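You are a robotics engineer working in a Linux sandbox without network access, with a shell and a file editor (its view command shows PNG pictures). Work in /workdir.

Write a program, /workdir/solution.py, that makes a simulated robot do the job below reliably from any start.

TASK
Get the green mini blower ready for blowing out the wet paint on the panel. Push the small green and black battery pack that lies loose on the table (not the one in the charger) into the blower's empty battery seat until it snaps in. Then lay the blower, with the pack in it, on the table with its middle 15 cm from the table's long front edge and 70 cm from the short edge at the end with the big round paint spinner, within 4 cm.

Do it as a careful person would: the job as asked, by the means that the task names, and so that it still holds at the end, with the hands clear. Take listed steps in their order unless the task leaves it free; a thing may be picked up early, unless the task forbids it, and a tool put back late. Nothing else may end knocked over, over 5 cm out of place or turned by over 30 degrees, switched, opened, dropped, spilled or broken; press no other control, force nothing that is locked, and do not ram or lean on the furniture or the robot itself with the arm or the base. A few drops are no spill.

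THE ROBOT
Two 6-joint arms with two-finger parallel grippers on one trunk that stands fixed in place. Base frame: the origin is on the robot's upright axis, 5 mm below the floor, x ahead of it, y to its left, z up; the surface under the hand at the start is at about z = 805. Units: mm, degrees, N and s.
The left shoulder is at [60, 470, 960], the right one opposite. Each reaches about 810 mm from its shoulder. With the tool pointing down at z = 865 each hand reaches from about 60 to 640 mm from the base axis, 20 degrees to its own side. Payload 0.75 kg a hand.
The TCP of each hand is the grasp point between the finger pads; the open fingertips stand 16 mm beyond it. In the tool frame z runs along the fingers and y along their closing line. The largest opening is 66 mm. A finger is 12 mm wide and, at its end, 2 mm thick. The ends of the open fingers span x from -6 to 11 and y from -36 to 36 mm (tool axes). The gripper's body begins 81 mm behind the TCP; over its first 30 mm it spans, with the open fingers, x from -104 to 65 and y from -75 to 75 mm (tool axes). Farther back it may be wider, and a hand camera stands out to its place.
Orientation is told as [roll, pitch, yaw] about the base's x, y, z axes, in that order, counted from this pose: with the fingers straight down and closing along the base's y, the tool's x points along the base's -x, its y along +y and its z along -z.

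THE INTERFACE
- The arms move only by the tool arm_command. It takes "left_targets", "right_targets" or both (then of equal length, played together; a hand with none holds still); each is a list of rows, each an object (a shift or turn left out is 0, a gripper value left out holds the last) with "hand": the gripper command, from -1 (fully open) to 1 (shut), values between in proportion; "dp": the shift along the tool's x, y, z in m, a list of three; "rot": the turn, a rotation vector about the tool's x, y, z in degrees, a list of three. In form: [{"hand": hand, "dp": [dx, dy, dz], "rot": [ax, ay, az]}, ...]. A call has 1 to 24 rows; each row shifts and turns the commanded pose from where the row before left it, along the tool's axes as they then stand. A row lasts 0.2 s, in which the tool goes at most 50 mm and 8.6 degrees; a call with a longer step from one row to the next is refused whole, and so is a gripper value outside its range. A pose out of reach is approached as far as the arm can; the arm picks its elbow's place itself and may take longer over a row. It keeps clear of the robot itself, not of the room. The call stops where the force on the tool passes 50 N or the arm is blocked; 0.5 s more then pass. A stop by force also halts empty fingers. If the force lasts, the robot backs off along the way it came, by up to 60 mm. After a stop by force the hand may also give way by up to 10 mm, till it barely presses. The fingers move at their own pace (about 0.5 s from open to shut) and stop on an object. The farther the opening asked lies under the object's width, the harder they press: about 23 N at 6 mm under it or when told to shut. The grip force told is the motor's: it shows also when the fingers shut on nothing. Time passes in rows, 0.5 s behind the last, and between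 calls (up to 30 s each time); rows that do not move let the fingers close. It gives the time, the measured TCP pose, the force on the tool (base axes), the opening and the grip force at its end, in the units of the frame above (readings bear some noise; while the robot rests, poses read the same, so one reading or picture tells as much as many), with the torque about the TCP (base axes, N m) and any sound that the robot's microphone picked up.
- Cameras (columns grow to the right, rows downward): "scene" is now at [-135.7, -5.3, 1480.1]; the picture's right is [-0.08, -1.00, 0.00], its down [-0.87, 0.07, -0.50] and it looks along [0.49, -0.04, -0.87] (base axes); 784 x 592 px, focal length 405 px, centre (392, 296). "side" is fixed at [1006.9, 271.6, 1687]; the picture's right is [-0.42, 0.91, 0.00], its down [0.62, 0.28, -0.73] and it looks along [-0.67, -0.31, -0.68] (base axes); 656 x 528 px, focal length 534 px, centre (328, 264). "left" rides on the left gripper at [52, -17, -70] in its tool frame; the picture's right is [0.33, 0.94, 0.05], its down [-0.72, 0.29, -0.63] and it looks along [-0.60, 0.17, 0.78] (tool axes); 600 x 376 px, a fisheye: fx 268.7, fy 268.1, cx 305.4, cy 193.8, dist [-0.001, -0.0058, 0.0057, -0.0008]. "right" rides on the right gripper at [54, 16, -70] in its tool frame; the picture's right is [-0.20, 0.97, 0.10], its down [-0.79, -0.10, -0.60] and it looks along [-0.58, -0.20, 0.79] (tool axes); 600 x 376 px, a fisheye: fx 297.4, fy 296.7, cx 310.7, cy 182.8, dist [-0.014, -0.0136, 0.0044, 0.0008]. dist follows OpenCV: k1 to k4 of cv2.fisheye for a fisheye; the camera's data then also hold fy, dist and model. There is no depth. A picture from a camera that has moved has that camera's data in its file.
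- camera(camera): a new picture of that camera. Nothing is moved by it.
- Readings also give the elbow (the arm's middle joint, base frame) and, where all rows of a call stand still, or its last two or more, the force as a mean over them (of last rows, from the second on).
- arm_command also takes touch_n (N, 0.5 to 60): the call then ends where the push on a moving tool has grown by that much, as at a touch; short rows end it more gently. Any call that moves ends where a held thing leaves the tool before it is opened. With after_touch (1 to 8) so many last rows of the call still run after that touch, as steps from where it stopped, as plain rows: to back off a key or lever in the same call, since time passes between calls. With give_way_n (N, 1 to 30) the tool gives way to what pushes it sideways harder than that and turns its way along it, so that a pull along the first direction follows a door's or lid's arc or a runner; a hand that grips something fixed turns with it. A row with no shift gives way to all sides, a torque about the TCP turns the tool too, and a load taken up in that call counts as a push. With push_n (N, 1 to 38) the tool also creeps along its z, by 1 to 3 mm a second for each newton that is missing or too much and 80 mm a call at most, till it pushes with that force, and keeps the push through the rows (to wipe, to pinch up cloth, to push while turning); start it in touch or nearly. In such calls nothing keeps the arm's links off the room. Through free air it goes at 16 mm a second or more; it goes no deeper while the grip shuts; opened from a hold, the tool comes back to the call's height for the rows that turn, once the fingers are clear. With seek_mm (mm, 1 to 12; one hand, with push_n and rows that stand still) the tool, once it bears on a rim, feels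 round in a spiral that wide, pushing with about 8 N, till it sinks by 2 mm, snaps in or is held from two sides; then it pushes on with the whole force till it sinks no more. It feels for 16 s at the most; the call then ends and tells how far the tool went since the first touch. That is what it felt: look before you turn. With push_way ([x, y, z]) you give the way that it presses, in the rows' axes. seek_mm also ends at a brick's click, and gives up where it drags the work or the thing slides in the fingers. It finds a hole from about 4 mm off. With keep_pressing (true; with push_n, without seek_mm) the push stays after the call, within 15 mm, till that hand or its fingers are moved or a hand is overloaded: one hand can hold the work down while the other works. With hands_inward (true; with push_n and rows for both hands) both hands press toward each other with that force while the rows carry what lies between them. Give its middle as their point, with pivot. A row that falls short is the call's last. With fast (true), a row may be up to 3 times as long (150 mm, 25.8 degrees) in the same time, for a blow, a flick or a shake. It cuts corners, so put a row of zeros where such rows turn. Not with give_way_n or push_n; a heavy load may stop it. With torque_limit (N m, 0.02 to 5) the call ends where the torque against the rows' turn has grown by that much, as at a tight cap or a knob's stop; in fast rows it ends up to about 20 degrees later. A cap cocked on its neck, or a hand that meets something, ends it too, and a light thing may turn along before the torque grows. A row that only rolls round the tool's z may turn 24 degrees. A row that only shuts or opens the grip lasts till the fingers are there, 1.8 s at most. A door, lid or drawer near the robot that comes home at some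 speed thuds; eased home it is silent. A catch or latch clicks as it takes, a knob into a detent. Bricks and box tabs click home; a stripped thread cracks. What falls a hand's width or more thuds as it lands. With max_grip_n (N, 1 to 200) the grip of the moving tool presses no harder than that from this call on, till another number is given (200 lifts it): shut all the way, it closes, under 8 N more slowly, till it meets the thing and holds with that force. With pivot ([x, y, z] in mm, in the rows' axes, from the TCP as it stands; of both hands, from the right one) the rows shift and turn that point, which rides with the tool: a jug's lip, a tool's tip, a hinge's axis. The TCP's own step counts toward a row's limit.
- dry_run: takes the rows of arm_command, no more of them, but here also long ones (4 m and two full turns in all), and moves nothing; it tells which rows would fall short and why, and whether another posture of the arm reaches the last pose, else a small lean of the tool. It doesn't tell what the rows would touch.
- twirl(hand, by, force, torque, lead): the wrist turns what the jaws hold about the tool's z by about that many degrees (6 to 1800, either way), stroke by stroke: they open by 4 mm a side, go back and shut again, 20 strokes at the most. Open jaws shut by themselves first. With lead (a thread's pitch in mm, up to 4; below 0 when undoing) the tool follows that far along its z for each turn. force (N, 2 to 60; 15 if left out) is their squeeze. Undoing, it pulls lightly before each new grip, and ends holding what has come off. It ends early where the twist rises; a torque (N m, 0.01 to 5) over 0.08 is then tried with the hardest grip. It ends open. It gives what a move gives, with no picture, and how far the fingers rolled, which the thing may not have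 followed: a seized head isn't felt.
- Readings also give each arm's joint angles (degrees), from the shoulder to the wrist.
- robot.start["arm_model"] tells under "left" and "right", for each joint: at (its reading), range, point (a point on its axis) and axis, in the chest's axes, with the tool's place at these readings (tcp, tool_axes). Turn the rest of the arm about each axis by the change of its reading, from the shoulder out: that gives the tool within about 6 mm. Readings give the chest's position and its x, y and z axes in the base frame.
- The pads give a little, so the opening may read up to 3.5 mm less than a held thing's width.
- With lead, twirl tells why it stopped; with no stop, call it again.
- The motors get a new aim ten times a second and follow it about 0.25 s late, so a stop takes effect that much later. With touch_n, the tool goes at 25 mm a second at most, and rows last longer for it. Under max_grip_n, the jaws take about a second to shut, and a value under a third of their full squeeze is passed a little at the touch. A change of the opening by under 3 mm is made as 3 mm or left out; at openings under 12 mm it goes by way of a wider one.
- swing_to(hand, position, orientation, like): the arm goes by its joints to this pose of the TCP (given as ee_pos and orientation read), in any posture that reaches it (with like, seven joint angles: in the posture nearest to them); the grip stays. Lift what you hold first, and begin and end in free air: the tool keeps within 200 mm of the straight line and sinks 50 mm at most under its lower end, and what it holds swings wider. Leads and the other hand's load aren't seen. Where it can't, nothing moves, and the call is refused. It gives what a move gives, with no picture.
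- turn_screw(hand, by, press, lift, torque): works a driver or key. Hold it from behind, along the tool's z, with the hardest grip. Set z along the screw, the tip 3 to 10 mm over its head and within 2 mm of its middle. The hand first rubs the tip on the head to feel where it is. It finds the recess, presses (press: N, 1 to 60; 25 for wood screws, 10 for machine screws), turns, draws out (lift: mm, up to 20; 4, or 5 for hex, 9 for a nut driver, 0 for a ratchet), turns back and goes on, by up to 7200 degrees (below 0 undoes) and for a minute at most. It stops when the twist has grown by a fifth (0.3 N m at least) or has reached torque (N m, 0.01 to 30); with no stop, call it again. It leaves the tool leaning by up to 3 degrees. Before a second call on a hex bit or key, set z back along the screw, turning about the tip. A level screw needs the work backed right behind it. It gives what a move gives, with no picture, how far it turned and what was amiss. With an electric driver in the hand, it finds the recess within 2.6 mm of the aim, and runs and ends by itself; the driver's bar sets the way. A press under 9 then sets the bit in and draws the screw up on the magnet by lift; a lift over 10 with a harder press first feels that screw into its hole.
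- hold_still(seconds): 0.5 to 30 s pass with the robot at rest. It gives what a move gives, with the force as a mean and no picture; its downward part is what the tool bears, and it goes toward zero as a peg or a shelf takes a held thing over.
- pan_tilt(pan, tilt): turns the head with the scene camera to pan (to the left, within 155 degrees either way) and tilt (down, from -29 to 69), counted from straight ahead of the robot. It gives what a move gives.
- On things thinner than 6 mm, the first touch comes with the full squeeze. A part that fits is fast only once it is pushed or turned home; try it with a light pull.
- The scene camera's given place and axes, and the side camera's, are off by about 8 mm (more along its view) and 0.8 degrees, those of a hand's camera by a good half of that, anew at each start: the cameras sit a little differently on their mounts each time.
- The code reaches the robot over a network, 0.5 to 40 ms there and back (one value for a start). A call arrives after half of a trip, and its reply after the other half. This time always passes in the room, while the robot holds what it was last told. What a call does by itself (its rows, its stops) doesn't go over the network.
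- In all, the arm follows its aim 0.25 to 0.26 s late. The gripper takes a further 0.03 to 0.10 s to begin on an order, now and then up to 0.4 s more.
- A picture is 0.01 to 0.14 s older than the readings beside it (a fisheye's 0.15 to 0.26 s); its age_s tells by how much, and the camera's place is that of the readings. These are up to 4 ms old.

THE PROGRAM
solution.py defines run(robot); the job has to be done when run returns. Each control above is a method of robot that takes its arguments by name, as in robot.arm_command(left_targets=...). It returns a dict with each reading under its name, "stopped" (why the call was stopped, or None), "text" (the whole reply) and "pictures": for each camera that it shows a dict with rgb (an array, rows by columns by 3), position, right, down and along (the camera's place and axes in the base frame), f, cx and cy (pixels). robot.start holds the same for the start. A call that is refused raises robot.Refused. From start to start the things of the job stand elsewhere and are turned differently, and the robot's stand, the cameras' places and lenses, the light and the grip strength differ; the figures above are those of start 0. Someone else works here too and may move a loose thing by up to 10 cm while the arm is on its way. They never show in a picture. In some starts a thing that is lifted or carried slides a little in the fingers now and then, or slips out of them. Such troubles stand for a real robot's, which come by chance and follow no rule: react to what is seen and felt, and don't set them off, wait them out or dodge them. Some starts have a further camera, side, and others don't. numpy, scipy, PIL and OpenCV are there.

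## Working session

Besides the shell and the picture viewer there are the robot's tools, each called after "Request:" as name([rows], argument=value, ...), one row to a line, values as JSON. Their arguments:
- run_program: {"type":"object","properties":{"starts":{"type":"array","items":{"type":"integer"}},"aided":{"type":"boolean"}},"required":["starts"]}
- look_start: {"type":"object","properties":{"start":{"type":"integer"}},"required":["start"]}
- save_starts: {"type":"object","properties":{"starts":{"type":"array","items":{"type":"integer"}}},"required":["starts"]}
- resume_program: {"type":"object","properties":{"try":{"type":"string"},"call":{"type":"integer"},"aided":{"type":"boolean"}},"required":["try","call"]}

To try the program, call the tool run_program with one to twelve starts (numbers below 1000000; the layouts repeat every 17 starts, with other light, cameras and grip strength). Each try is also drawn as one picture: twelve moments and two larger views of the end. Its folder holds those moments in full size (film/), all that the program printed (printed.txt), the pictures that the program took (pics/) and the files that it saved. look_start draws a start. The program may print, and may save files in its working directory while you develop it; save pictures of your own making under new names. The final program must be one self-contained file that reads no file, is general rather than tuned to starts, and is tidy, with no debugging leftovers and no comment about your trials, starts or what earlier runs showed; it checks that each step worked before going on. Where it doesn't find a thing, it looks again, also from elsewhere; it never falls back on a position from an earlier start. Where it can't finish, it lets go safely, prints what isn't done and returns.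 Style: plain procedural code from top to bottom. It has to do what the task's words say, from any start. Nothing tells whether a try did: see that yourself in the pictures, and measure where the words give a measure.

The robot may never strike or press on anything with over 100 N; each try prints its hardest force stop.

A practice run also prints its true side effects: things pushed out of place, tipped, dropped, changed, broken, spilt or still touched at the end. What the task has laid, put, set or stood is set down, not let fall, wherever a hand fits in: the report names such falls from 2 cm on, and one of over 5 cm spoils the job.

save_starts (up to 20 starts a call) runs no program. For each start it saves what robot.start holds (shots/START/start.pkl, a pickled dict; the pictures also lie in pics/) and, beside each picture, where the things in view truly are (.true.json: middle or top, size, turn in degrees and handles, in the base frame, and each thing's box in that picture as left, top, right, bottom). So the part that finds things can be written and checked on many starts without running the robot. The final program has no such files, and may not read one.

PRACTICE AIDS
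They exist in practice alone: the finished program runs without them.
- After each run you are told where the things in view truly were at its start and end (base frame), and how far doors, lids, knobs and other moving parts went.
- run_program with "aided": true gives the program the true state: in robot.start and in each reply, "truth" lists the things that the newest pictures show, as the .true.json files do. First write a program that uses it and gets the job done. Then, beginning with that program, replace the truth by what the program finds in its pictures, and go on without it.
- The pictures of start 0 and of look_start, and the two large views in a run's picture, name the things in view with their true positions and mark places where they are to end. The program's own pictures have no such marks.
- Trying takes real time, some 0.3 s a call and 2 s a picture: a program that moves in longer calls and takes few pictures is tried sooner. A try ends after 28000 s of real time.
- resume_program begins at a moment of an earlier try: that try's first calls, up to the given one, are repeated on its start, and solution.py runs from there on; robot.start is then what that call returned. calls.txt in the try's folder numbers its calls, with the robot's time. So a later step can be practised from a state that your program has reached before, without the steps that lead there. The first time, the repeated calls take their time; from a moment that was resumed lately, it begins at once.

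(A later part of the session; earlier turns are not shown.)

```bash
cd /workdir && wc -l src/*.py dev/*.py && cat mk.sh && cat src/00_head.py src/10_geometry.py src/20_shapes.py src/25_models.py
```

```text
   16 src/00_head.py
   81 src/10_geometry.py
   58 src/20_shapes.py
   44 src/25_models.py
  141 src/30_vision.py
  167 src/40_arms.py
   89 src/45_table.py
  144 src/48_plan.py
  164 src/50_look.py
  198 src/60_steps.py
   77 dev/base.py
   18 dev/cam.py
   24 dev/carve.py
   67 dev/dbg.py
   25 dev/e2.py
   28 dev/e3.py
    7 dev/e4.py
   23 dev/e5.py
   32 dev/fitblower.py
   34 dev/fitfinger.py
    8 dev/head.py
   30 dev/lib.py
   25 dev/models.py
   13 dev/plot5.py
   66 dev/sfm.py
   22 dev/spy.py
   11 dev/t1.py
    6 dev/t2.py
   19 dev/t3.py
   23 dev/t4.py
   12 dev/t5.py
   51 dev/table0.py
   67 dev/track0.py
   64 dev/x1.py
   22 dev/x2.py
   10 dev/x3.py
   30 dev/xa.py
 1916 total
#!/bin/sh
cd /workdir
if [ "$1" = clean ]; then cat src/*.py > solution.py; else cat src/*.py dev/spy.py dev/dbg.py $1 > solution.py; fi
cd /tmp && python3 -c "exec(open('/workdir/solution.py').read())"
"""Snap the loose battery pack into the mini blower, then lay the blower on its place.

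Lengths are in mm and angles in degrees; poses are 4 x 4 matrices in the base frame.
"""
from itertools import combinations, product

import cv2
import numpy as np
from numpy.linalg import inv, norm
from scipy.optimize import least_squares
from scipy.spatial import ConvexHull
from scipy.spatial.transform import Rotation

LIGHT, GREEN, DARK, MIXED = range(4)


# ---------------------------------------------------------------- geometry

def turn(vector):
    return Rotation.from_rotvec(vector, degrees=True).as_matrix()


def turn_of(matrix):
    return Rotation.from_matrix(matrix[:3, :3]).as_rotvec(degrees=True)


def frame(place=(0, 0, 0), axes=np.eye(3)):
    result = np.eye(4)
    result[:3, :3], result[:3, 3] = axes, place
    return result


def shift(x=0.0, y=0.0, z=0.0):
    return frame((x, y, z))


def spin(x=0.0, y=0.0, z=0.0):
    return frame(axes=turn([x, y, z]))


def nudge(by):
    return frame(by[:3], turn(by[3:]))


def apply(pose, points):
    return np.asarray(points, float) @ pose[:3, :3].T + pose[:3, 3]


def sweep(poses, points):
    return np.vstack([apply(pose, points) for pose in poses])


def unit(vectors):
    return vectors / (norm(vectors, axis=-1, keepdims=True) + 1e-12)


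def wrap(angle):
    return (angle + 180) % 360 - 180


def heading(vector):
    return np.degrees(np.arctan2(vector[1], vector[0]))


def project(view, points):
    """Pixels of points that are given in the camera's axes."""
    off = np.hypot(points[..., 0], points[..., 1]) + 1e-9
    if "dist" in view:
        angle = np.arctan2(off, points[..., 2])
        scale = angle * np.polyval([*view["dist"][::-1], 1], np.minimum(angle, 1.5) ** 2) / off
    else:
        scale = 1 / np.maximum(points[..., 2], 1e-3)
    return (points[..., :2] * scale[..., None] * [view["f"], view.get("fy", view["f"])]
            + [view["cx"] - 0.5, view["cy"] - 0.5])


def sight_lines(view, pixels):
    """Unit vectors through pixels, in the camera's axes."""
    flat = (np.asarray(pixels, float) - [view["cx"] - 0.5, view["cy"] - 0.5]) / [view["f"], view.get("fy", view["f"])]
    off = norm(flat, axis=-1, keepdims=True) + 1e-9
    angle = np.arctan(off)
    if "dist" in view:
        for _ in range(8):
            angle = off / np.polyval([*view["dist"][::-1], 1], angle ** 2)
    return np.concatenate([np.sin(angle) * flat / off, np.cos(angle)], axis=-1)


def on_level(camera, ways, height):
    """Where sight lines, given in the camera's axes, come down to that height."""
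    ways = ways @ camera[:3, :3].T
    return camera[:3, 3] + ways * (height - camera[2, 3]) / np.minimum(ways[..., 2:], -0.01)


def sample(image, pixels):
    return cv2.remap(image, np.asarray(pixels, np.float32), None, cv2.INTER_LINEAR)


# ---------------------------------------------------------------- shapes

def box(xs, ys, zs):
    return np.array(list(product(xs, ys, zs)), float)


def soft_box(xs, ys, zs, radius):
    rounding = unit(box((0, 1), (0, 1), (0, 1))[1:]) * radius
    return np.vstack([corner + side * (rounding - radius)
                      for corner, side in zip(box(xs, ys, zs), box(*[(-1, 1)] * 3))])


def lathe(x, y, profile, count=32):
    """Points of an upright round body; the profile lists (radius, height)."""
    angles = np.arange(count) * 2 * np.pi / count
    return np.array([(x + r * np.cos(a), y + r * np.sin(a), z) for r, z in profile for a in angles])


def pipe(*sections):
    """Points of a round body along x; a section is (x, y, z, radius)."""
    return np.vstack([lathe(y, z, [(r, x)], 20)[:, [2, 0, 1]] for x, y, z, r in sections])


def balls(radius, *centres):
    rings = np.radians([-75, -45, -15, 15, 45, 75])
    ball = lathe(0, 0, list(zip(radius * np.cos(rings), radius * np.sin(rings))), 12)
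    return np.vstack([ball + centre for centre in centres])


def solid(parts):
    """A shape made of convex parts, each as (shade, corners, face planes)."""
    return [(shade, points, np.unique(ConvexHull(points).equations.round(5), axis=0)) for shade, points in parts]


def placed(shape, pose):
    return [(shade, apply(pose, points), planes @ inv(pose)) for shade, points, planes in shape]


def clearance(shape, points):
    """About how near the nearest of the points comes to the shape."""
    return min((points.reshape(-1, 3) @ planes[:, :3].T + planes[:, 3]).max(1).min() for _, _, planes in shape)


def shades_seen(shape, eye, targets):
    """The shade of the first part that each ray from the eye through a target meets."""
    ways = unit(targets - eye)
    depth, shades = np.full(len(ways), np.inf), np.full(len(ways), LIGHT)
    for shade, points, planes in shape:
        middle = points.mean(0)
        near = np.flatnonzero(norm(np.cross(ways, middle - eye), axis=1) <= norm(points - middle, axis=1).max())
        slope = ways[near] @ planes[:, :3].T
        reach = -(planes[:, :3] @ eye + planes[:, 3]) / np.where(slope == 0, 1e-12, slope)
        enter = np.where(slope < 0, reach, 0).max(1)
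        met = (enter < np.where(slope >= 0, reach, np.inf).min(1)) & (enter < depth[near])
        depth[near[met]], shades[near[met]] = enter[met], shade
    return shades


# The blower as it lies: the origin is on the table under the grille, x runs along the nozzle,
# and the battery seat is a slot on the -y side that takes the pack from above.
HANDLE = [(x, y, 53.5) for x, y in [(-22.2, -1.2), (-44.2, 10.1), (-46.6, 16.1), (-41.1, 32), (-36, 35.4),
                                    (0, 32.9), (22.6, 36.3), (27.9, 22.5), (19.4, 7.7)]]
BLOWER = solid([
    (GREEN, lathe(0, 0, [(24.9, 1), (27.9, 4), (30.3, 32)])),
    (GREEN, lathe(0, 0, [(27.3, 31.3), (30.3, 35.3), (30.3, 48.2), (29, 50.6), (26, 51.6)])),
    (GREEN, lathe(0, 0, [(17.7, 51), (17.7, 60.1)])),
    (MIXED, lathe(0, 0, [(15, 60.1), (15, 60.2)])),
    (GREEN, soft_box((-32.7, 17), (-33.6, -10.9), (1, 33.2), 2.5)),
    (GREEN, soft_box((-32.7, -30.1), (-52.4, -30.6), (1, 33.2), 0.7)),
    (GREEN, soft_box((14.4, 17), (-52.4, -30.6), (1, 33.2), 0.7)),
    (GREEN, soft_box((-32.7, 17), (-52.6, -30.6), (1, 8), 1)),
    (GREEN, pipe((0, 19.9, 41.1, 10.4), (36.9, 19.9, 41.1, 10.4))),
    (DARK, pipe((36.9, 19.9, 41.1, 9.9), (117, 19.9, 41.1, 5.4))),
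    (DARK, apply(shift(4.3, 39) @ spin(z=28), box((-10.3, 10.3), (-3.4, 3.4), (47.9, 61.7)))),
    (GREEN, apply(shift(9.9, 33.9) @ spin(z=17), soft_box((-15.5, 15.5), (-5.4, 5.4), (47.3, 61), 2.5))),
    *[(GREEN, balls(5.6, a, b)) for a, b in zip(HANDLE, HANDLE[1:])],
    *[(LIGHT, box((x - 2.1, x + 2.1), (-46.2, -40), (8, 8.1))) for x in (-15.8, 0.3)],
    *[(LIGHT, lathe(x, y, [(1.6, 52.5), (1.6, 52.6)], 10)) for x, y in [(-22.3, -8.4), (-3.3, -23.8), (18.7, -14.9)]],
])

# The pack as it stands: the origin is the middle of its bottom, x points to the end with the plus sign.
PACK = solid([(DARK, soft_box((-19.8, 19.8), (-7.7, 7.7), (0, 34), 1.5)),
              (GREEN, soft_box((-20.9, 20.9), (-8.8, 8.8), (27.7, 41.8), 3))])

SHAPES = {"blower": BLOWER, "pack": PACK}
SEAT = shift(-7.8, -43, 8)  # the seated pack, in the blower's axes
SEAT_DEPTH = 25.2
BLOWER_MIDDLE = shift(30.5, -4)
GOAL = shift(150, -700)  # from the table's corner
PACK_ON_FACE, PACK_ON_END = shift(0, 21, 8.8) @ spin(x=90), shift(-21, 0, 20.9) @ spin(y=90)
RESTS = {"blower": [np.eye(4)], "pack": [np.eye(4), PACK_ON_FACE, PACK_ON_END, shift(z=41.8) @ spin(x=180)]}


def fingers(gap):
    """Both fingers in the tool's axes."""
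    wedge = np.vstack([box((-1.1, 8.9), (0, 1.6), [16.15]), box((-14.8, 17.2), (3.6, 18.4), [-24])])
    knuckle = np.vstack([box((-14, 17), (2, 16), [-16]), box((-17, 18), (3, 34), (-26, -45)),
                         box((-22, 23), (0, 40), [-66])])
    return solid([(shade, (points + [0, gap / 2, 0]) * [1, side, 1])
                  for shade, points in [(DARK, wedge), (MIXED, knuckle)] for side in (1, -1)])
```

```bash
cd /workdir && cat src/30_vision.py src/40_arms.py
```

```text
# ---------------------------------------------------------------- finding shapes in pictures

def prepare(picture):
    """A view: the picture with the table's colour made white, and the camera's pose."""
    rgb = picture["rgb"].astype(np.float32)
    bright = rgb.mean(2)
    rgb /= np.median(rgb[bright >= np.percentile(bright, 65)], axis=0) + 1e-3
    axes = Rotation.from_matrix(np.transpose([picture["right"], picture["down"], picture["along"]])).as_matrix()
    return dict(picture, rgb=rgb, bright=rgb.mean(2), green=rgb @ np.float32([-0.75, 1, -0.25]),
                free=np.ones_like(bright), pose=frame(picture["position"], axes))


def greens(view):
    return (view["green"] > 0.07) & (view["green"] > 0.45 * view["bright"])


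def rim(points, eye, spacing):
    """Evenly spaced points round a convex part as the eye sees it, and the way outward at each."""
    way = unit(points.mean(0) - eye)
    across = unit(np.cross(way, [0.6, 0.8, 0.01]))
    rays = (points - eye) @ np.transpose([across, np.cross(way, across), way])
    flat = rays[:, :2] / np.maximum(rays[:, 2:], 5)
    ring = cv2.convexHull(np.float32(flat * 1000), returnPoints=False).ravel()
    ring = np.append(ring, ring[0])
    run = np.append(0, np.cumsum(norm(np.diff(flat[ring], axis=0), axis=1)))
    part, side = np.modf(np.interp(np.arange(0, run[-1], spacing), run, np.arange(len(run))))
    first, last = points[ring[side.astype(int)]], points[np.roll(ring, -1)[side.astype(int)]]
    spots = first + (last - first) * part[:, None]
    return spots, unit(np.cross(last - first, spots - eye))


def silhouette(view, shape, pose):
    """A picture of the shape's shades, with the higher parts over the lower ones."""
    seen = inv(view["pose"]) @ pose
    image = np.zeros(view["free"].shape, np.uint8)
    for shade, points, _ in shape:
        pixels = project(view, apply(seen, rim(points, inv(seen)[:3, 3], 2 / view["f"])[0]))
        cv2.fillPoly(image, [np.int32(pixels.clip(-9999, 9999).round())], shade)
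    return image


def hide(view, shape, pose):
    """Leave out what the shape covers."""
    view["free"] = view["free"] * (cv2.dilate(silhouette(view, shape, pose), np.ones((7, 7))) == 0)


def outline(shape, eye, pixel, beside=()):
    """The shape's visible edges: points, steps of a pixel to their stronger side, and which are green."""
    points, steps = map(np.vstack, zip(*[rim(corners, eye, 3 * pixel) for _, corners, _ in shape]))
    steps *= norm(points - eye, axis=1, keepdims=True) * pixel
    probes = np.vstack([points + steps * k for k in (-2.5, -0.1, 0.1, 2.5)])
    deep, inner, outer, far = shades = shades_seen([*shape, *beside], eye, probes).reshape(4, -1)
    clear = (deep == inner) & (outer == far) & (inner != outer) & (shades.max(0) < MIXED)
    green = (inner == GREEN) | (outer == GREEN)
    steps *= np.where(inner == np.where(green, GREEN, LIGHT), 1, -1)[:, None]
    return points[clear], steps[clear], green[clear]


def edges(view, pixels, normals, green, span):
    """Along each normal: the pixel where green or brightness falls off, whether it does, whether it could be seen."""
    offsets = np.arange(-span - 3, span + 3.1, 0.5)
    lines = pixels[:, None] + normals[:, None] * offsets[:, None]
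    beside = (normals[:, ::-1] * [1, -1])[:, None]
    values = sum(np.where(green[:, None], sample(view["green"], lines + beside * k),
                          sample(view["bright"], lines + beside * k)) for k in (-1, 0, 1)) / 3
    free = sample(view["free"], lines) > 0.99
    fall = cv2.filter2D(values, -1, np.float32([[1, 2, 2, 0, -2, -2, -1]]) / 5)
    high, low = values[:, 1:-11], values[:, 11:-1]
    before, here, after = fall[:, 5:-7], fall[:, 6:-6], fall[:, 7:-5]
    is_edge = ((here > before) & (here >= after) & (high - low > 0.06) & free[:, 1:-11] & free[:, 11:-1]
               & (low < high * np.where(green, 0.45, 0.7)[:, None]))
    merit = is_edge * (high - low) / (abs(high) + 0.1) * np.sqrt(abs(here)) / (1 + 2 * (offsets[6:-6] / span) ** 2)
    best = np.arange(len(pixels)), merit.argmax(1)
    offset = offsets[6:-6][best[1]] + (before - after)[best] / np.minimum((before + after - 2 * here)[best], -1e-6) / 4
    visible = free[:, len(offsets) // 2]
    return pixels + normals * offset[:, None], is_edge[best] & visible, visible


def fit(view, shape, pose, doubt, spans=(14, 9, 6, 4, 2.5, 2), pivot=(0, 0, 30), beside=()):
    """Fit the shape's outline to the picture; doubt tells how far the pose may be off, in mm and degrees.

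    Beside lists parts of other things, where they are. Gives the pose and the share of the outline that fits."""
    start = inv(view["pose"]) @ pose @ frame(pivot)
    prior = np.diag(np.array(doubt, float) ** -2)
    change = np.zeros(6)

    def seen(by):
        return start @ nudge(by) @ inv(frame(pivot))

    def misses(by):
        return ((project(view, apply(seen(by), points)) - targets) * normals).sum(1)

    for span in spans:
        around = placed(beside, inv(view["pose"] @ seen(change)))
        points, steps, green = outline(shape, inv(seen(change))[:3, 3], 1 / view["f"], around)
        if len(points) < 5:
            return pose, 0.0
        pixels = project(view, apply(seen(change), points))
        normals = unit(project(view, apply(seen(change), points + steps)) - pixels)
        targets, found, visible = edges(view, pixels, normals, green, span)
        slopes = np.array([misses(change + step) - misses(change) for step in np.eye(6) / 100]) * 100
        for width in (span, span / 2, span / 4, span / 4):
            miss = misses(change)
            weighted = slopes * found / (1 + (miss / width) ** 2) ** 2 / (span / 2) ** 2
            change -= np.linalg.solve(weighted @ slopes.T + prior, weighted @ miss + prior @ change)
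    share = (found & (abs(misses(change)) < 1.5)).sum() / max(visible.sum(), 0.4 * len(points))
    return view["pose"] @ seen(change), share


def green_spots(view, height):
    """The places of the green patches at about that height, each with its area in square mm, largest first."""
    mask = cv2.morphologyEx(np.uint8(greens(view) * view["free"]), cv2.MORPH_CLOSE, np.ones((3, 3)))
    _, _, stats, centres = cv2.connectedComponentsWithStats(mask)
    places = on_level(view["pose"], sight_lines(view, centres[1:]), height)
    areas = stats[1:, cv2.CC_STAT_AREA] * (norm(places - view["pose"][:3, 3], axis=1) / view["f"]) ** 2
    return [(places[k], areas[k]) for k in np.argsort(-areas)]


def slide(view, shape, pose, reach):
    """Shift the pose over the table to where the shape's green and black cover the picture's best.

    Gives the pose and how well they agree, from 0 to 1."""
    drawn = silhouette(view, shape, pose)
    middle = apply(pose, np.vstack([points for _, points, _ in shape]).mean(0))
    margin = int(reach * view["f"] / norm(middle - view["pose"][:3, 3])) + 1
    left, top, width, height = cv2.boundingRect(drawn)
    if width == 0:
        return pose, 0.0
    wanted = np.float32(np.dstack([drawn == GREEN, drawn == DARK])[top:top + height, left:left + width])
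    window = np.s_[top:top + height + 2 * margin, left:left + width + 2 * margin]
    green, dark, free = [np.pad(np.float32(layer), margin)[window]
                         for layer in (greens(view), view["bright"] < 0.42, view["free"])]
    shown = np.dstack([green, dark * (1 - green)]) * free[..., None]
    common = cv2.matchTemplate(shown, wanted, cv2.TM_CCORR)
    expected = cv2.matchTemplate(free, wanted.sum(2), cv2.TM_CCORR)
    stray = shown[..., 0].sum() - cv2.matchTemplate(shown[..., 0], wanted[..., 0], cv2.TM_CCORR)
    _, match, _, corner = cv2.minMaxLoc(common / np.maximum(expected + stray, 0.5 * wanted.sum() + 1))
    pixel = project(view, apply(inv(view["pose"]), middle)) + corner - margin
    return frame(on_level(view["pose"], sight_lines(view, pixel), middle[2]) - middle) @ pose, match


# ---------------------------------------------------------------- moving the arms

HANDS = ("left", "right")
SHOULDERS = {"left": (60, 470, 960), "right": (60, -470, 960)}
UPPER_ARM, FOREARM, WRIST = 305.8, 300.0, 199.7
REACH = 574  # from shoulder to wrist; a straighter arm reads its own friction as a large force
STIFFNESS = 5800  # of shoulder and elbow, in N mm a degree
PARKED = {"left": shift(200, 440, 1190) @ spin(y=180), "right": shift(200, -440, 1190) @ spin(y=180)}
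# How far a joint's aim is ahead of the joint after it has turned backward and forward; refined while moving.
USUAL_LAG = [(-0.12, -1.8, -0.45, -0.13, -0.28, -0.2), (0.12, 0.45, 0.25, 0.13, 0.28, 0.2)]


class Setback(Exception):
    """A step did not go as planned."""


def tool_at(hand, joints):
    base, shoulder, elbow, roll, bend, twist = joints
    return (frame(SHOULDERS[hand]) @ spin(z=base) @ spin(y=shoulder) @ shift(z=UPPER_ARM) @ spin(y=elbow)
            @ shift(z=FOREARM) @ spin(z=roll) @ spin(y=bend) @ spin(z=twist) @ shift(z=WRIST))


def joints_for(hand, poses, reach=UPPER_ARM + FOREARM - 1):
    """The joint angles, with the elbow up, for one pose or many; the wrist stays within that reach."""
    poses = np.array(poses)
    wrist = poses[..., :3, 3] - WRIST * poses[..., :3, 2] - SHOULDERS[hand]
    span = np.clip(norm(wrist, axis=-1), 50, reach)
    base = np.arctan2(wrist[..., 1], wrist[..., 0])
    elbow = np.arccos((span ** 2 - UPPER_ARM ** 2 - FOREARM ** 2) / (2 * UPPER_ARM * FOREARM))
    shoulder = (np.arccos(unit(wrist)[..., 2])
                - np.arccos((span ** 2 + UPPER_ARM ** 2 - FOREARM ** 2) / (2 * UPPER_ARM * span)))
    forearm = Rotation.from_euler("ZY", np.transpose([base, shoulder + elbow]))
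    rest = (forearm.inv() * Rotation.from_matrix(poses[..., :3, :3])).as_euler("ZYZ")
    return np.degrees(np.hstack([np.transpose([base, shoulder, elbow]), rest]))


def read_pose(reply, hand):
    axes = Rotation.from_euler("xyz", reply[hand + "_orientation"], degrees=True).as_matrix()
    return frame(reply[hand + "_ee_pos"], axes) @ spin(y=180)


def skewed(pose, skew):
    return frame(pose[:3, 3], skew @ pose[:3, :3])


def tool_pose(job, hand):
    """The tool's pose as read, with the tilt error that its camera has shown taken out."""
    return skewed(read_pose(job["reply"], hand), job[hand]["skew"])


def finger_gap(job, hand):
    return job["reply"][hand + "_finger_gap"]


def line(first, last, spacing=10):
    """Poses on the straight way from one pose to another, the first left out."""
    way, bend = last[:3, 3] - first[:3, 3], turn_of(last @ inv(first))
    count = int(max(norm(way), 2 * norm(bend)) / spacing) + 1
    return [frame(first[:3, 3] + way * k / count, turn(bend * k / count) @ first[:3, :3]) for k in range(1, count + 1)]


def lag_of(arm):
    return arm["lag"][0] * (1 - arm["way"]) + arm["lag"][1] * arm["way"]


def call(job, control, **arguments):
    """Use one of the robot's controls, and keep its readings and what it heard."""
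    reply = getattr(job["robot"], control)(**arguments)
    if "left_ee_pos" in reply:
        job["reply"] = reply
    heard = str(reply.get("heard", ""))
    if "snap" in heard or "pop" in heard:
        job["snapped"] = heard.rfind("snap") > heard.rfind("pop")
    return reply


def play(job, hand, rows):
    for first in range(0, len(rows), 24):
        stopped = call(job, "arm_command", **{hand + "_targets": rows[first:first + 24]})["stopped"]
        if stopped:
            job[hand]["aim"] = joints_for(hand, read_pose(job["reply"], hand))
            raise Setback(stopped)


def rows_to(job, hand, aim, pace):
    """Rows that bring the joints' aim to these angles, by pace mm a row at most."""
    start, job[hand]["aim"] = job[hand]["aim"], aim
    for count in range(1 + int(abs(aim - start).max() / 8), 400):
        poses = [tool_at(hand, joints) for joints in np.linspace(start, aim, count + 1)]
        steps = [inv(a) @ b for a, b in zip(poses, poses[1:])]
        if all(norm(step[:3, 3]) < pace and norm(turn_of(step)) < 8.4 for step in steps):
            break
    return [{"dp": (step[:3, 3] / 1000).tolist(), "rot": turn_of(step).tolist()} for step in steps]


def rows_through(job, hand, poses, pace):
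    """Rows that lead through the poses; a joint that turns back has its slack taken up first."""
    arm, rows = job[hand], []
    last = joints_for(hand, read_pose(job["reply"], hand))
    for joints in joints_for(hand, [skewed(pose, arm["skew"].T) for pose in poses], REACH + 8):
        before = lag_of(arm)
        arm["way"] = np.clip(arm["way"] + (joints - last) / 0.1, 0, 1)
        if abs(lag_of(arm) - before).max() > 0.6:
            rows += rows_to(job, hand, arm["aim"] + lag_of(arm) - before, 30)
        rows += rows_to(job, hand, joints + lag_of(arm), pace)
        last = joints
    return rows


def follow(job, hand, poses, pace):
    """Move through the poses in free air, and learn from where the arm comes to rest."""
    arm = job[hand]
    length = norm(poses[-1][:3, 3] - tool_pose(job, hand)[:3, 3])
    play(job, hand, rows_through(job, hand, poses, pace) + [{}, {}])
    surprise = arm["aim"] - joints_for(hand, read_pose(job["reply"], hand)) - lag_of(arm)
    arm["lag"] += 0.7 * wrap(surprise).clip(-1, 1) * np.maximum([1 - arm["way"], arm["way"]], min(length / 300, 1))


def move(job, hand, pose, pace=12):
    follow(job, hand, line(tool_pose(job, hand), pose, 0.85 * pace), pace)


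def sink(job, hand, pose, firmness):
    """Go down toward the pose step by step, till the tool is held back by that many mm; tells whether it was."""
    for step in line(tool_pose(job, hand), pose, 2.5):
        play(job, hand, rows_through(job, hand, [step], 5))
        if tool_pose(job, hand)[2, 3] - step[2, 3] > firmness:
            return True
    return False


def bear_down(job, hand, force):
    """Press harder by that many newtons, loading shoulder and elbow so that the tool does not slide."""
    _, shoulder, elbow = np.radians(job[hand]["aim"][:3])
    lever = FOREARM * np.sin(shoulder + elbow)
    levers = np.array([0, lever + UPPER_ARM * np.sin(shoulder), lever, 0, 0, 0])
    play(job, hand, rows_to(job, hand, job[hand]["aim"] + force * levers / STIFFNESS, 3))


def ease(job, hand):
    """Stop pressing, without moving."""
    play(job, hand, rows_through(job, hand, [tool_pose(job, hand)], 8))


def set_fingers(job, hand, gap):
    play(job, hand, [{"hand": 1 - gap / 33}, {}, {}])


def raised(job, pose):
    return shift(z=max(job["height"] + 150 - pose[2, 3], 0)) @ pose


def travel(job, hand, pose):
    """Go up, over and down to the pose, with the other hand parked."""
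    for other in HANDS:
        if other != hand:
            park(job, other)
    move(job, hand, raised(job, tool_pose(job, hand)), 20)
    follow(job, hand, [raised(job, pose)] + line(raised(job, pose), pose, 15), 35)


def park(job, hand):
    if norm(tool_pose(job, hand)[:3, 3] - PARKED[hand][:3, 3]) > 60:
        here = tool_pose(job, hand)
        follow(job, hand, line(here, shift(z=40) @ raised(job, here), 17) + [PARKED[hand]], 35)
```

```bash
cd /workdir && cat src/45_table.py src/48_plan.py
```

```text
# ---------------------------------------------------------------- finding the table with the head

def head_view(job, pan, tilt):
    call(job, "pan_tilt", pan=pan, tilt=tilt)
    call(job, "hold_still", seconds=0.5)
    view = prepare(call(job, "camera", camera="scene")["pictures"]["scene"])
    return dict(view, pose=view["pose"] @ job["head mount"])


def grid(xs, ys, z=0.0):
    return np.stack(np.meshgrid(xs, ys, [z], indexing="ij"), axis=-1)[:, :, 0]


def plan_view(view, points):
    """The logarithm of the colour at these points; not a number outside the picture."""
    pixels = project(view, apply(inv(view["pose"]), points))
    return np.where(sample(view["free"], pixels)[..., None] > 0.99, np.log(sample(view["rgb"], pixels) + 0.15), np.nan)


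def common_spots(first, second, points, reach):
    """Patches of the table's top that both views show, each in its own camera's axes."""
    plans = [plan_view(view, points) for view in (first, second)]
    lit = (np.minimum(*plans).mean(2) > np.log(0.5))
    plans = [cv2.GaussianBlur(plan, None, 1) - cv2.GaussianBlur(plan, None, 6) for plan in np.nan_to_num(plans)]
    pairs = []
    for row, column in product(range(30, len(points) - 30, 16), range(30, len(points[0]) - 30, 16)):
        patch, around = [np.s_[row - half:row + half + 1, column - half:column + half + 1] for half in (14, 14 + reach)]
        if lit[patch].all():
            likeness = cv2.matchTemplate(plans[1][around], plans[0][patch], cv2.TM_CCOEFF_NORMED)
            _, best, _, peak = cv2.minMaxLoc(cv2.resize(likeness, None, fx=9, fy=9, interpolation=cv2.INTER_LANCZOS4))
            offset = (np.array(peak) - 4) / 9 - reach
            if best > 0.6 and abs(offset).max() < reach - 0.5:
                pairs.append([points[row, column], sample(points, [[offset + [column, row]]])[0, 0]])
    pairs = np.reshape(pairs, (-1, 2, 3))
    return apply(inv(first["pose"]), pairs[:, 0]), apply(inv(second["pose"]), pairs[:, 1])


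def head_mount(views, height):
    """How the head's camera sits off its given place: the error that makes all views of the table agree."""
    points = grid(np.arange(150, 1000, 2.5), np.arange(-800, 950, 2.5), height)
    error = np.zeros(6)

    def misses(by):
        found = []
        for (first, second), (here, there) in zip(combinations(views, 2), spots):
            one, other = [view["pose"] @ nudge(by) for view in (first, second)]
            found.append(1000 * (unit(apply(inv(other), on_level(one, here, height))) - unit(there)).ravel())
        found = np.concatenate(found)
        return np.append(found / (1 + found ** 2) ** 0.4, by / [6, 6, 9, 0.8, 0.8, 0.8])

    for reach in (14, 3):
        mended = [dict(view, pose=view["pose"] @ nudge(error)) for view in views]
        spots = [common_spots(first, second, points, reach) for first, second in combinations(mended, 2)]
        error = least_squares(misses, error).x
    return nudge(error)


def brightening(views, points):
    """For each row of points: how much brighter it gets across that row, over most of its length."""
    plan = np.hstack([plan_view(view, points).mean(2) for view in views])
    steps = np.ma.masked_invalid(np.minimum(plan[5:-3], plan[8:]) - np.maximum(plan[3:-5], plan[1:-7]))
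    return np.pad(np.ma.median(steps, axis=1).filled(0) * (steps.count(1) > 20), 4)


def table_corner(views, height):
    """The front corner at the spinner's end: x runs back along the short edge, the long edge along -y."""
    depths, lengths = np.arange(100, 600, 3.0), np.arange(1300, 500, -3.0)
    poses = [shift(z=height) @ spin(z=angle) for angle in np.arange(-15, 15.1, 0.3)]
    steps = np.array([brightening(views, apply(pose, grid(depths, np.arange(-500, 700, 20.0)))) for pose in poses])
    best = steps.max(1).argmax()
    front = steps[best] * (abs(depths - depths[steps[best].argmax()]) < 35)
    # The table's darker side face shows in front of the top, so the innermost step is the edge.
    edge = poses[best] @ shift(x=depths[front >= 0.5 * front.max()].max(initial=0) - 1.5)
    side = brightening(views, apply(edge, grid(np.arange(20, 400, 8.0), lengths)).swapaxes(0, 1))
    if min(front.max(), side.max()) < 0.08:
        raise Setback("the table's edges are not clear to see")
    return edge @ shift(y=lengths[side.argmax()])


def find_table(job):
    """Look round with the head, a little differently at each try, and find the table's edges."""
    job["head mount"] = np.eye(4)
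    aside = 6 * (len(job["setbacks"]) % 3)
    views = [head_view(job, pan + aside, tilt) for pan, tilt in [(58, 36), (30, 60), (5, 38), (-20, 58)]]
    job["head mount"] = head_mount(views, job["height"])
    job["head views"] = [dict(view, pose=view["pose"] @ job["head mount"]) for view in views]
    job["table"] = table_corner(job["head views"], job["height"])


# ---------------------------------------------------------------- planning

def grip_at(tips, angle, lean=0):
    """The tool's pose with its fingertips there, turned about z and then leant about the closing line."""
    return frame(tips) @ spin(z=angle) @ spin(y=lean + 180) @ shift(-3.9, 0, -16.15)


def grips_at(tips, angle, width, room, cost, leans=range(-40, 41, 10)):
    """Grips on a part of the blower, either way round; the fingertips' lowest corner keeps its height."""
    return [dict(pose=shift(z=5 * np.sin(np.radians(abs(lean)))) @ grip_at(tips, angle + half, lean * sign),
                 width=width, opening=width + room, cost=cost + (lean / 22) ** 2)
            for (half, sign), lean in product([(0, 1), (180, -1)], leans)]


# The blower is taken away from its switch: by the grille's ring, the seat's end walls or the nozzle's root.
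# The pack is taken by its ends or faces.
GRIPS = {
    "blower": (grips_at((0, 0, 52.3), 44, 35, 9, 0, range(-30, 11, 10)) + grips_at((0, 0, 52.3), 54, 35, 9, 0.3, (20, 30))
               + grips_at((-7.8, -44, 15), 90, 49, 14, 1, range(-40, 1, 10))
               + grips_at((54, 19.9, 29), 0, 18, 16, 1.5, range(0, 41, 10))),
    "pack": [dict(pose=grip_at((0, 0, 21), angle, lean) @ shift(z=3), width=width, opening=width + 18,
                  cost=(width < 30) + int(lean != 0))
             for (angle, width), lean in product([(90, 40), (-90, 40), (0, 16), (180, 16)], np.arange(0, 360, 22.5))],
}
SEATING_GRIPS = [grip for grip in GRIPS["pack"] if grip["cost"] == 0]
LIFTS = {"blower": 13, "pack": 16}
PACK_POINTS = box((-21, 0, 21), (-9, 9), (0, 21, 42))
BODY_POINTS = np.vstack([box((-30, 30), (-75, 0, 75), [-81]), box((-104, -70, 65), (-30, 30), [-90])])


def tool_points(gap):
    finger = np.vstack([box((-1, 9), [2], [16]), box((-6, 12), [8], [2]), box((-11, 15), [14], [-12]),
                        box((-15, 17), (15, 32), (-28, -50))]) + [0, gap / 2, 0]
    return np.vstack([finger, finger * [1, -1, 1], BODY_POINTS])


def strain(hand, poses):
    """How awkward it is for the arm to go through these poses; infinite where it cannot."""
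    poses = np.array(poses)
    _, shoulder, _, roll, bend, twist = joints_for(hand, poses).T
    span = norm(poses[:, :3, 3] - WRIST * poses[:, :3, 2] - SHOULDERS[hand], axis=1)
    if (poses[:, 2, 2].max() > -0.68 or span.max() > REACH or span.min() < 230 or shoulder.max() > 77
            or bend.min() < 15 or bend.max() > 118 or abs(roll).max() > 120 or abs(twist).max() > 165
            or abs(np.diff(twist)).max(initial=0) > 90):
        return np.inf
    return max(span.max() - 540, 0) / 30 + max(abs(twist).max() - 145, 0) / 20 + 2 * max(-poses[:, 2, 0].min(), 0)


def crowding(job, points):
    """How far points stick out of the table's free front strip, toward the paints behind it and the bottles left."""
    depth, along, height = apply(inv(job["table"]), points).T
    return max(np.minimum(depth - 260, 130 - height).max(), np.minimum(along - GOAL[1, 3] - 95, 210 - height).max(), 0)


def route_to(name, first, last):
    """Poses of a thing that is lifted a little, carried straight and lowered."""
    lift, centre = shift(z=LIFTS[name]), shift(z=21)
    carried = [pose @ inv(centre) for pose in line(lift @ first @ centre, lift @ last @ centre, 25)]
    return np.array([first, lift @ first, *carried, last])


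def keeps_clear(name, route, grip, other):
    """Whether the carried thing and the gripper stay off the other thing, which is at that pose."""
    tools = route @ grip["pose"]
    ends = [pose @ shift(z=-back) for pose in tools[[0, -1]] for back in (0, 30, 60)]
    points = np.vstack([sweep(tools, tool_points(grip["width"])), sweep(ends, tool_points(grip["opening"]))])
    if clearance(PACK if name == "blower" else BLOWER, apply(inv(other), points)) < 8:
        return False
    packs = inv(route) @ other if name == "blower" else inv(other) @ route
    at_first = clearance(BLOWER, apply(packs[0], PACK_POINTS))
    return clearance(BLOWER, sweep(packs[2:], PACK_POINTS)) > min(at_first, 18)


def best_plan(job, name, goals, grips, other):
    """The easiest way to bring a thing to one of the goals, given as (cost, pose), or None if there is none."""
    first = job[name]
    takes = [(hand, grip) for hand, grip in product(HANDS, grips)
             if strain(hand, [first @ grip["pose"], first @ grip["pose"] @ shift(z=-50)]) < np.inf]
    plans = []
    for cost, goal in goals if takes else []:
        route = route_to(name, first, goal)
        cost += norm(goal[:3, 3] - first[:3, 3]) / 150 + norm(turn_of(goal @ inv(first))) / 120
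        if name == "blower":
            cost += crowding(job, sweep(route, [(117, 20, 35)])) / 8
        for hand, grip in takes:
            tools = [*(route @ grip["pose"]), goal @ grip["pose"] @ shift(z=-40)]
            effort = strain(hand, tools)
            if effort < np.inf:
                effort += cost + grip["cost"] + crowding(job, sweep(tools, BODY_POINTS)) / 8
                plans.append(dict(cost=effort, name=name, hand=hand, grip=grip, route=route))
    for plan in sorted(plans, key=lambda plan: plan["cost"])[:600]:
        if other is None or keeps_clear(name, plan["route"], plan["grip"], other):
            return plan
    return None


def plan_seating(job, blower):
    """A way to bring the standing pack in front of the seat's open side, from where it can be put in."""
    seat = blower @ SEAT
    porch = seat @ shift(0, -40, -SEAT[2, 3])
    if job["pack"][2, 2] < 0.9 or not 55 < apply(inv(job["table"]), porch[:3, 3])[0] < 250:
        return None
    plans = [best_plan(job, "pack", [(0, porch)], [grip], blower) for grip in SEATING_GRIPS]
    for plan in filter(None, plans):
        plan["cost"] += 2 * strain(plan["hand"], np.array([porch, seat @ shift(z=40), seat]) @ plan["grip"]["pose"])
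    return min([plan for plan in plans if plan and plan["cost"] < np.inf], key=lambda plan: plan["cost"], default=None)


def spots(job, depths, spacing, turning=30):
    """Level poses all over the free strip of the table."""
    top = shift(z=job["height"] - job["table"][2, 3]) @ job["table"]
    return [top @ shift(depth, along) @ spin(z=angle)
            for depth, along, angle in product(depths, np.arange(-1330, -740, spacing), range(0, 360, turning))]


def plan_rearranging(job):
    """A move of the blower or the pack after which the pack is easier to put in."""
    blower, pack = job["blower"], job["pack"]
    handy = [(plan["cost"], spot) for spot in spots(job, (105, 145), 65) for plan in [plan_seating(job, spot)] if plan]
    plan = best_plan(job, "blower", handy, GRIPS["blower"], pack)
    for rest in [np.eye(4)] if pack[2, 2] > 0.9 else [np.eye(4), PACK_ON_FACE, PACK_ON_FACE @ spin(z=180), PACK_ON_END, PACK_ON_END @ spin(z=180)]:
        goals = [(pack_spot_cost(job, spot @ rest), spot @ rest) for spot in spots(job, (100, 160), 65)]
        plan = plan or best_plan(job, "pack", [goal for goal in goals if goal[0] < pack_spot_cost(job, pack) - 0.5], GRIPS["pack"], blower)
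    apart = [(0, spot) for spot in spots(job, (105, 145), 65) if norm(apply(spot, BLOWER_MIDDLE[:3, 3]) - pack[:3, 3]) > 200
             and norm(spot[:3, 3] - blower[:3, 3]) > 50]
    return plan or best_plan(job, "blower", apart, GRIPS["blower"], pack)


def pack_spot_cost(job, pose):
    """How unhandy the pack is at that pose: lying, far from the right arm, or near the blower."""
    to_arm = (SHOULDERS["right"] - pose[:3, 3]) * [1, 1, 0]
    lying = 0 if pose[2, 2] > 0.9 else 20 - 10 * pose[2, 2] - 5 * pose[:3, 2] @ unit(to_arm)
    room = norm(pose[:3, 3] - apply(job["blower"], BLOWER_MIDDLE[:3, 3]))
    return lying + max(norm(to_arm) - 440, 0) / 25 + max(150 - room, 0) / 20


def plan_laying(job):
    goal = shift(z=job["blower"][2, 3] - job["table"][2, 3]) @ job["table"] @ GOAL
    goals = [(0, goal @ spin(z=angle) @ inv(BLOWER_MIDDLE)) for angle in range(0, 360, 15)]
    nearer = [(norm(spot[:3, 3] - goal[:3, 3]) / 40, spot) for spot in spots(job, (80, 115, 150), 50)
              if norm(spot[:3, 3] - job["blower"][:3, 3]) > 30]
    return best_plan(job, "blower", goals, GRIPS["blower"], None) or best_plan(job, "blower", nearer, GRIPS["blower"], None)
```

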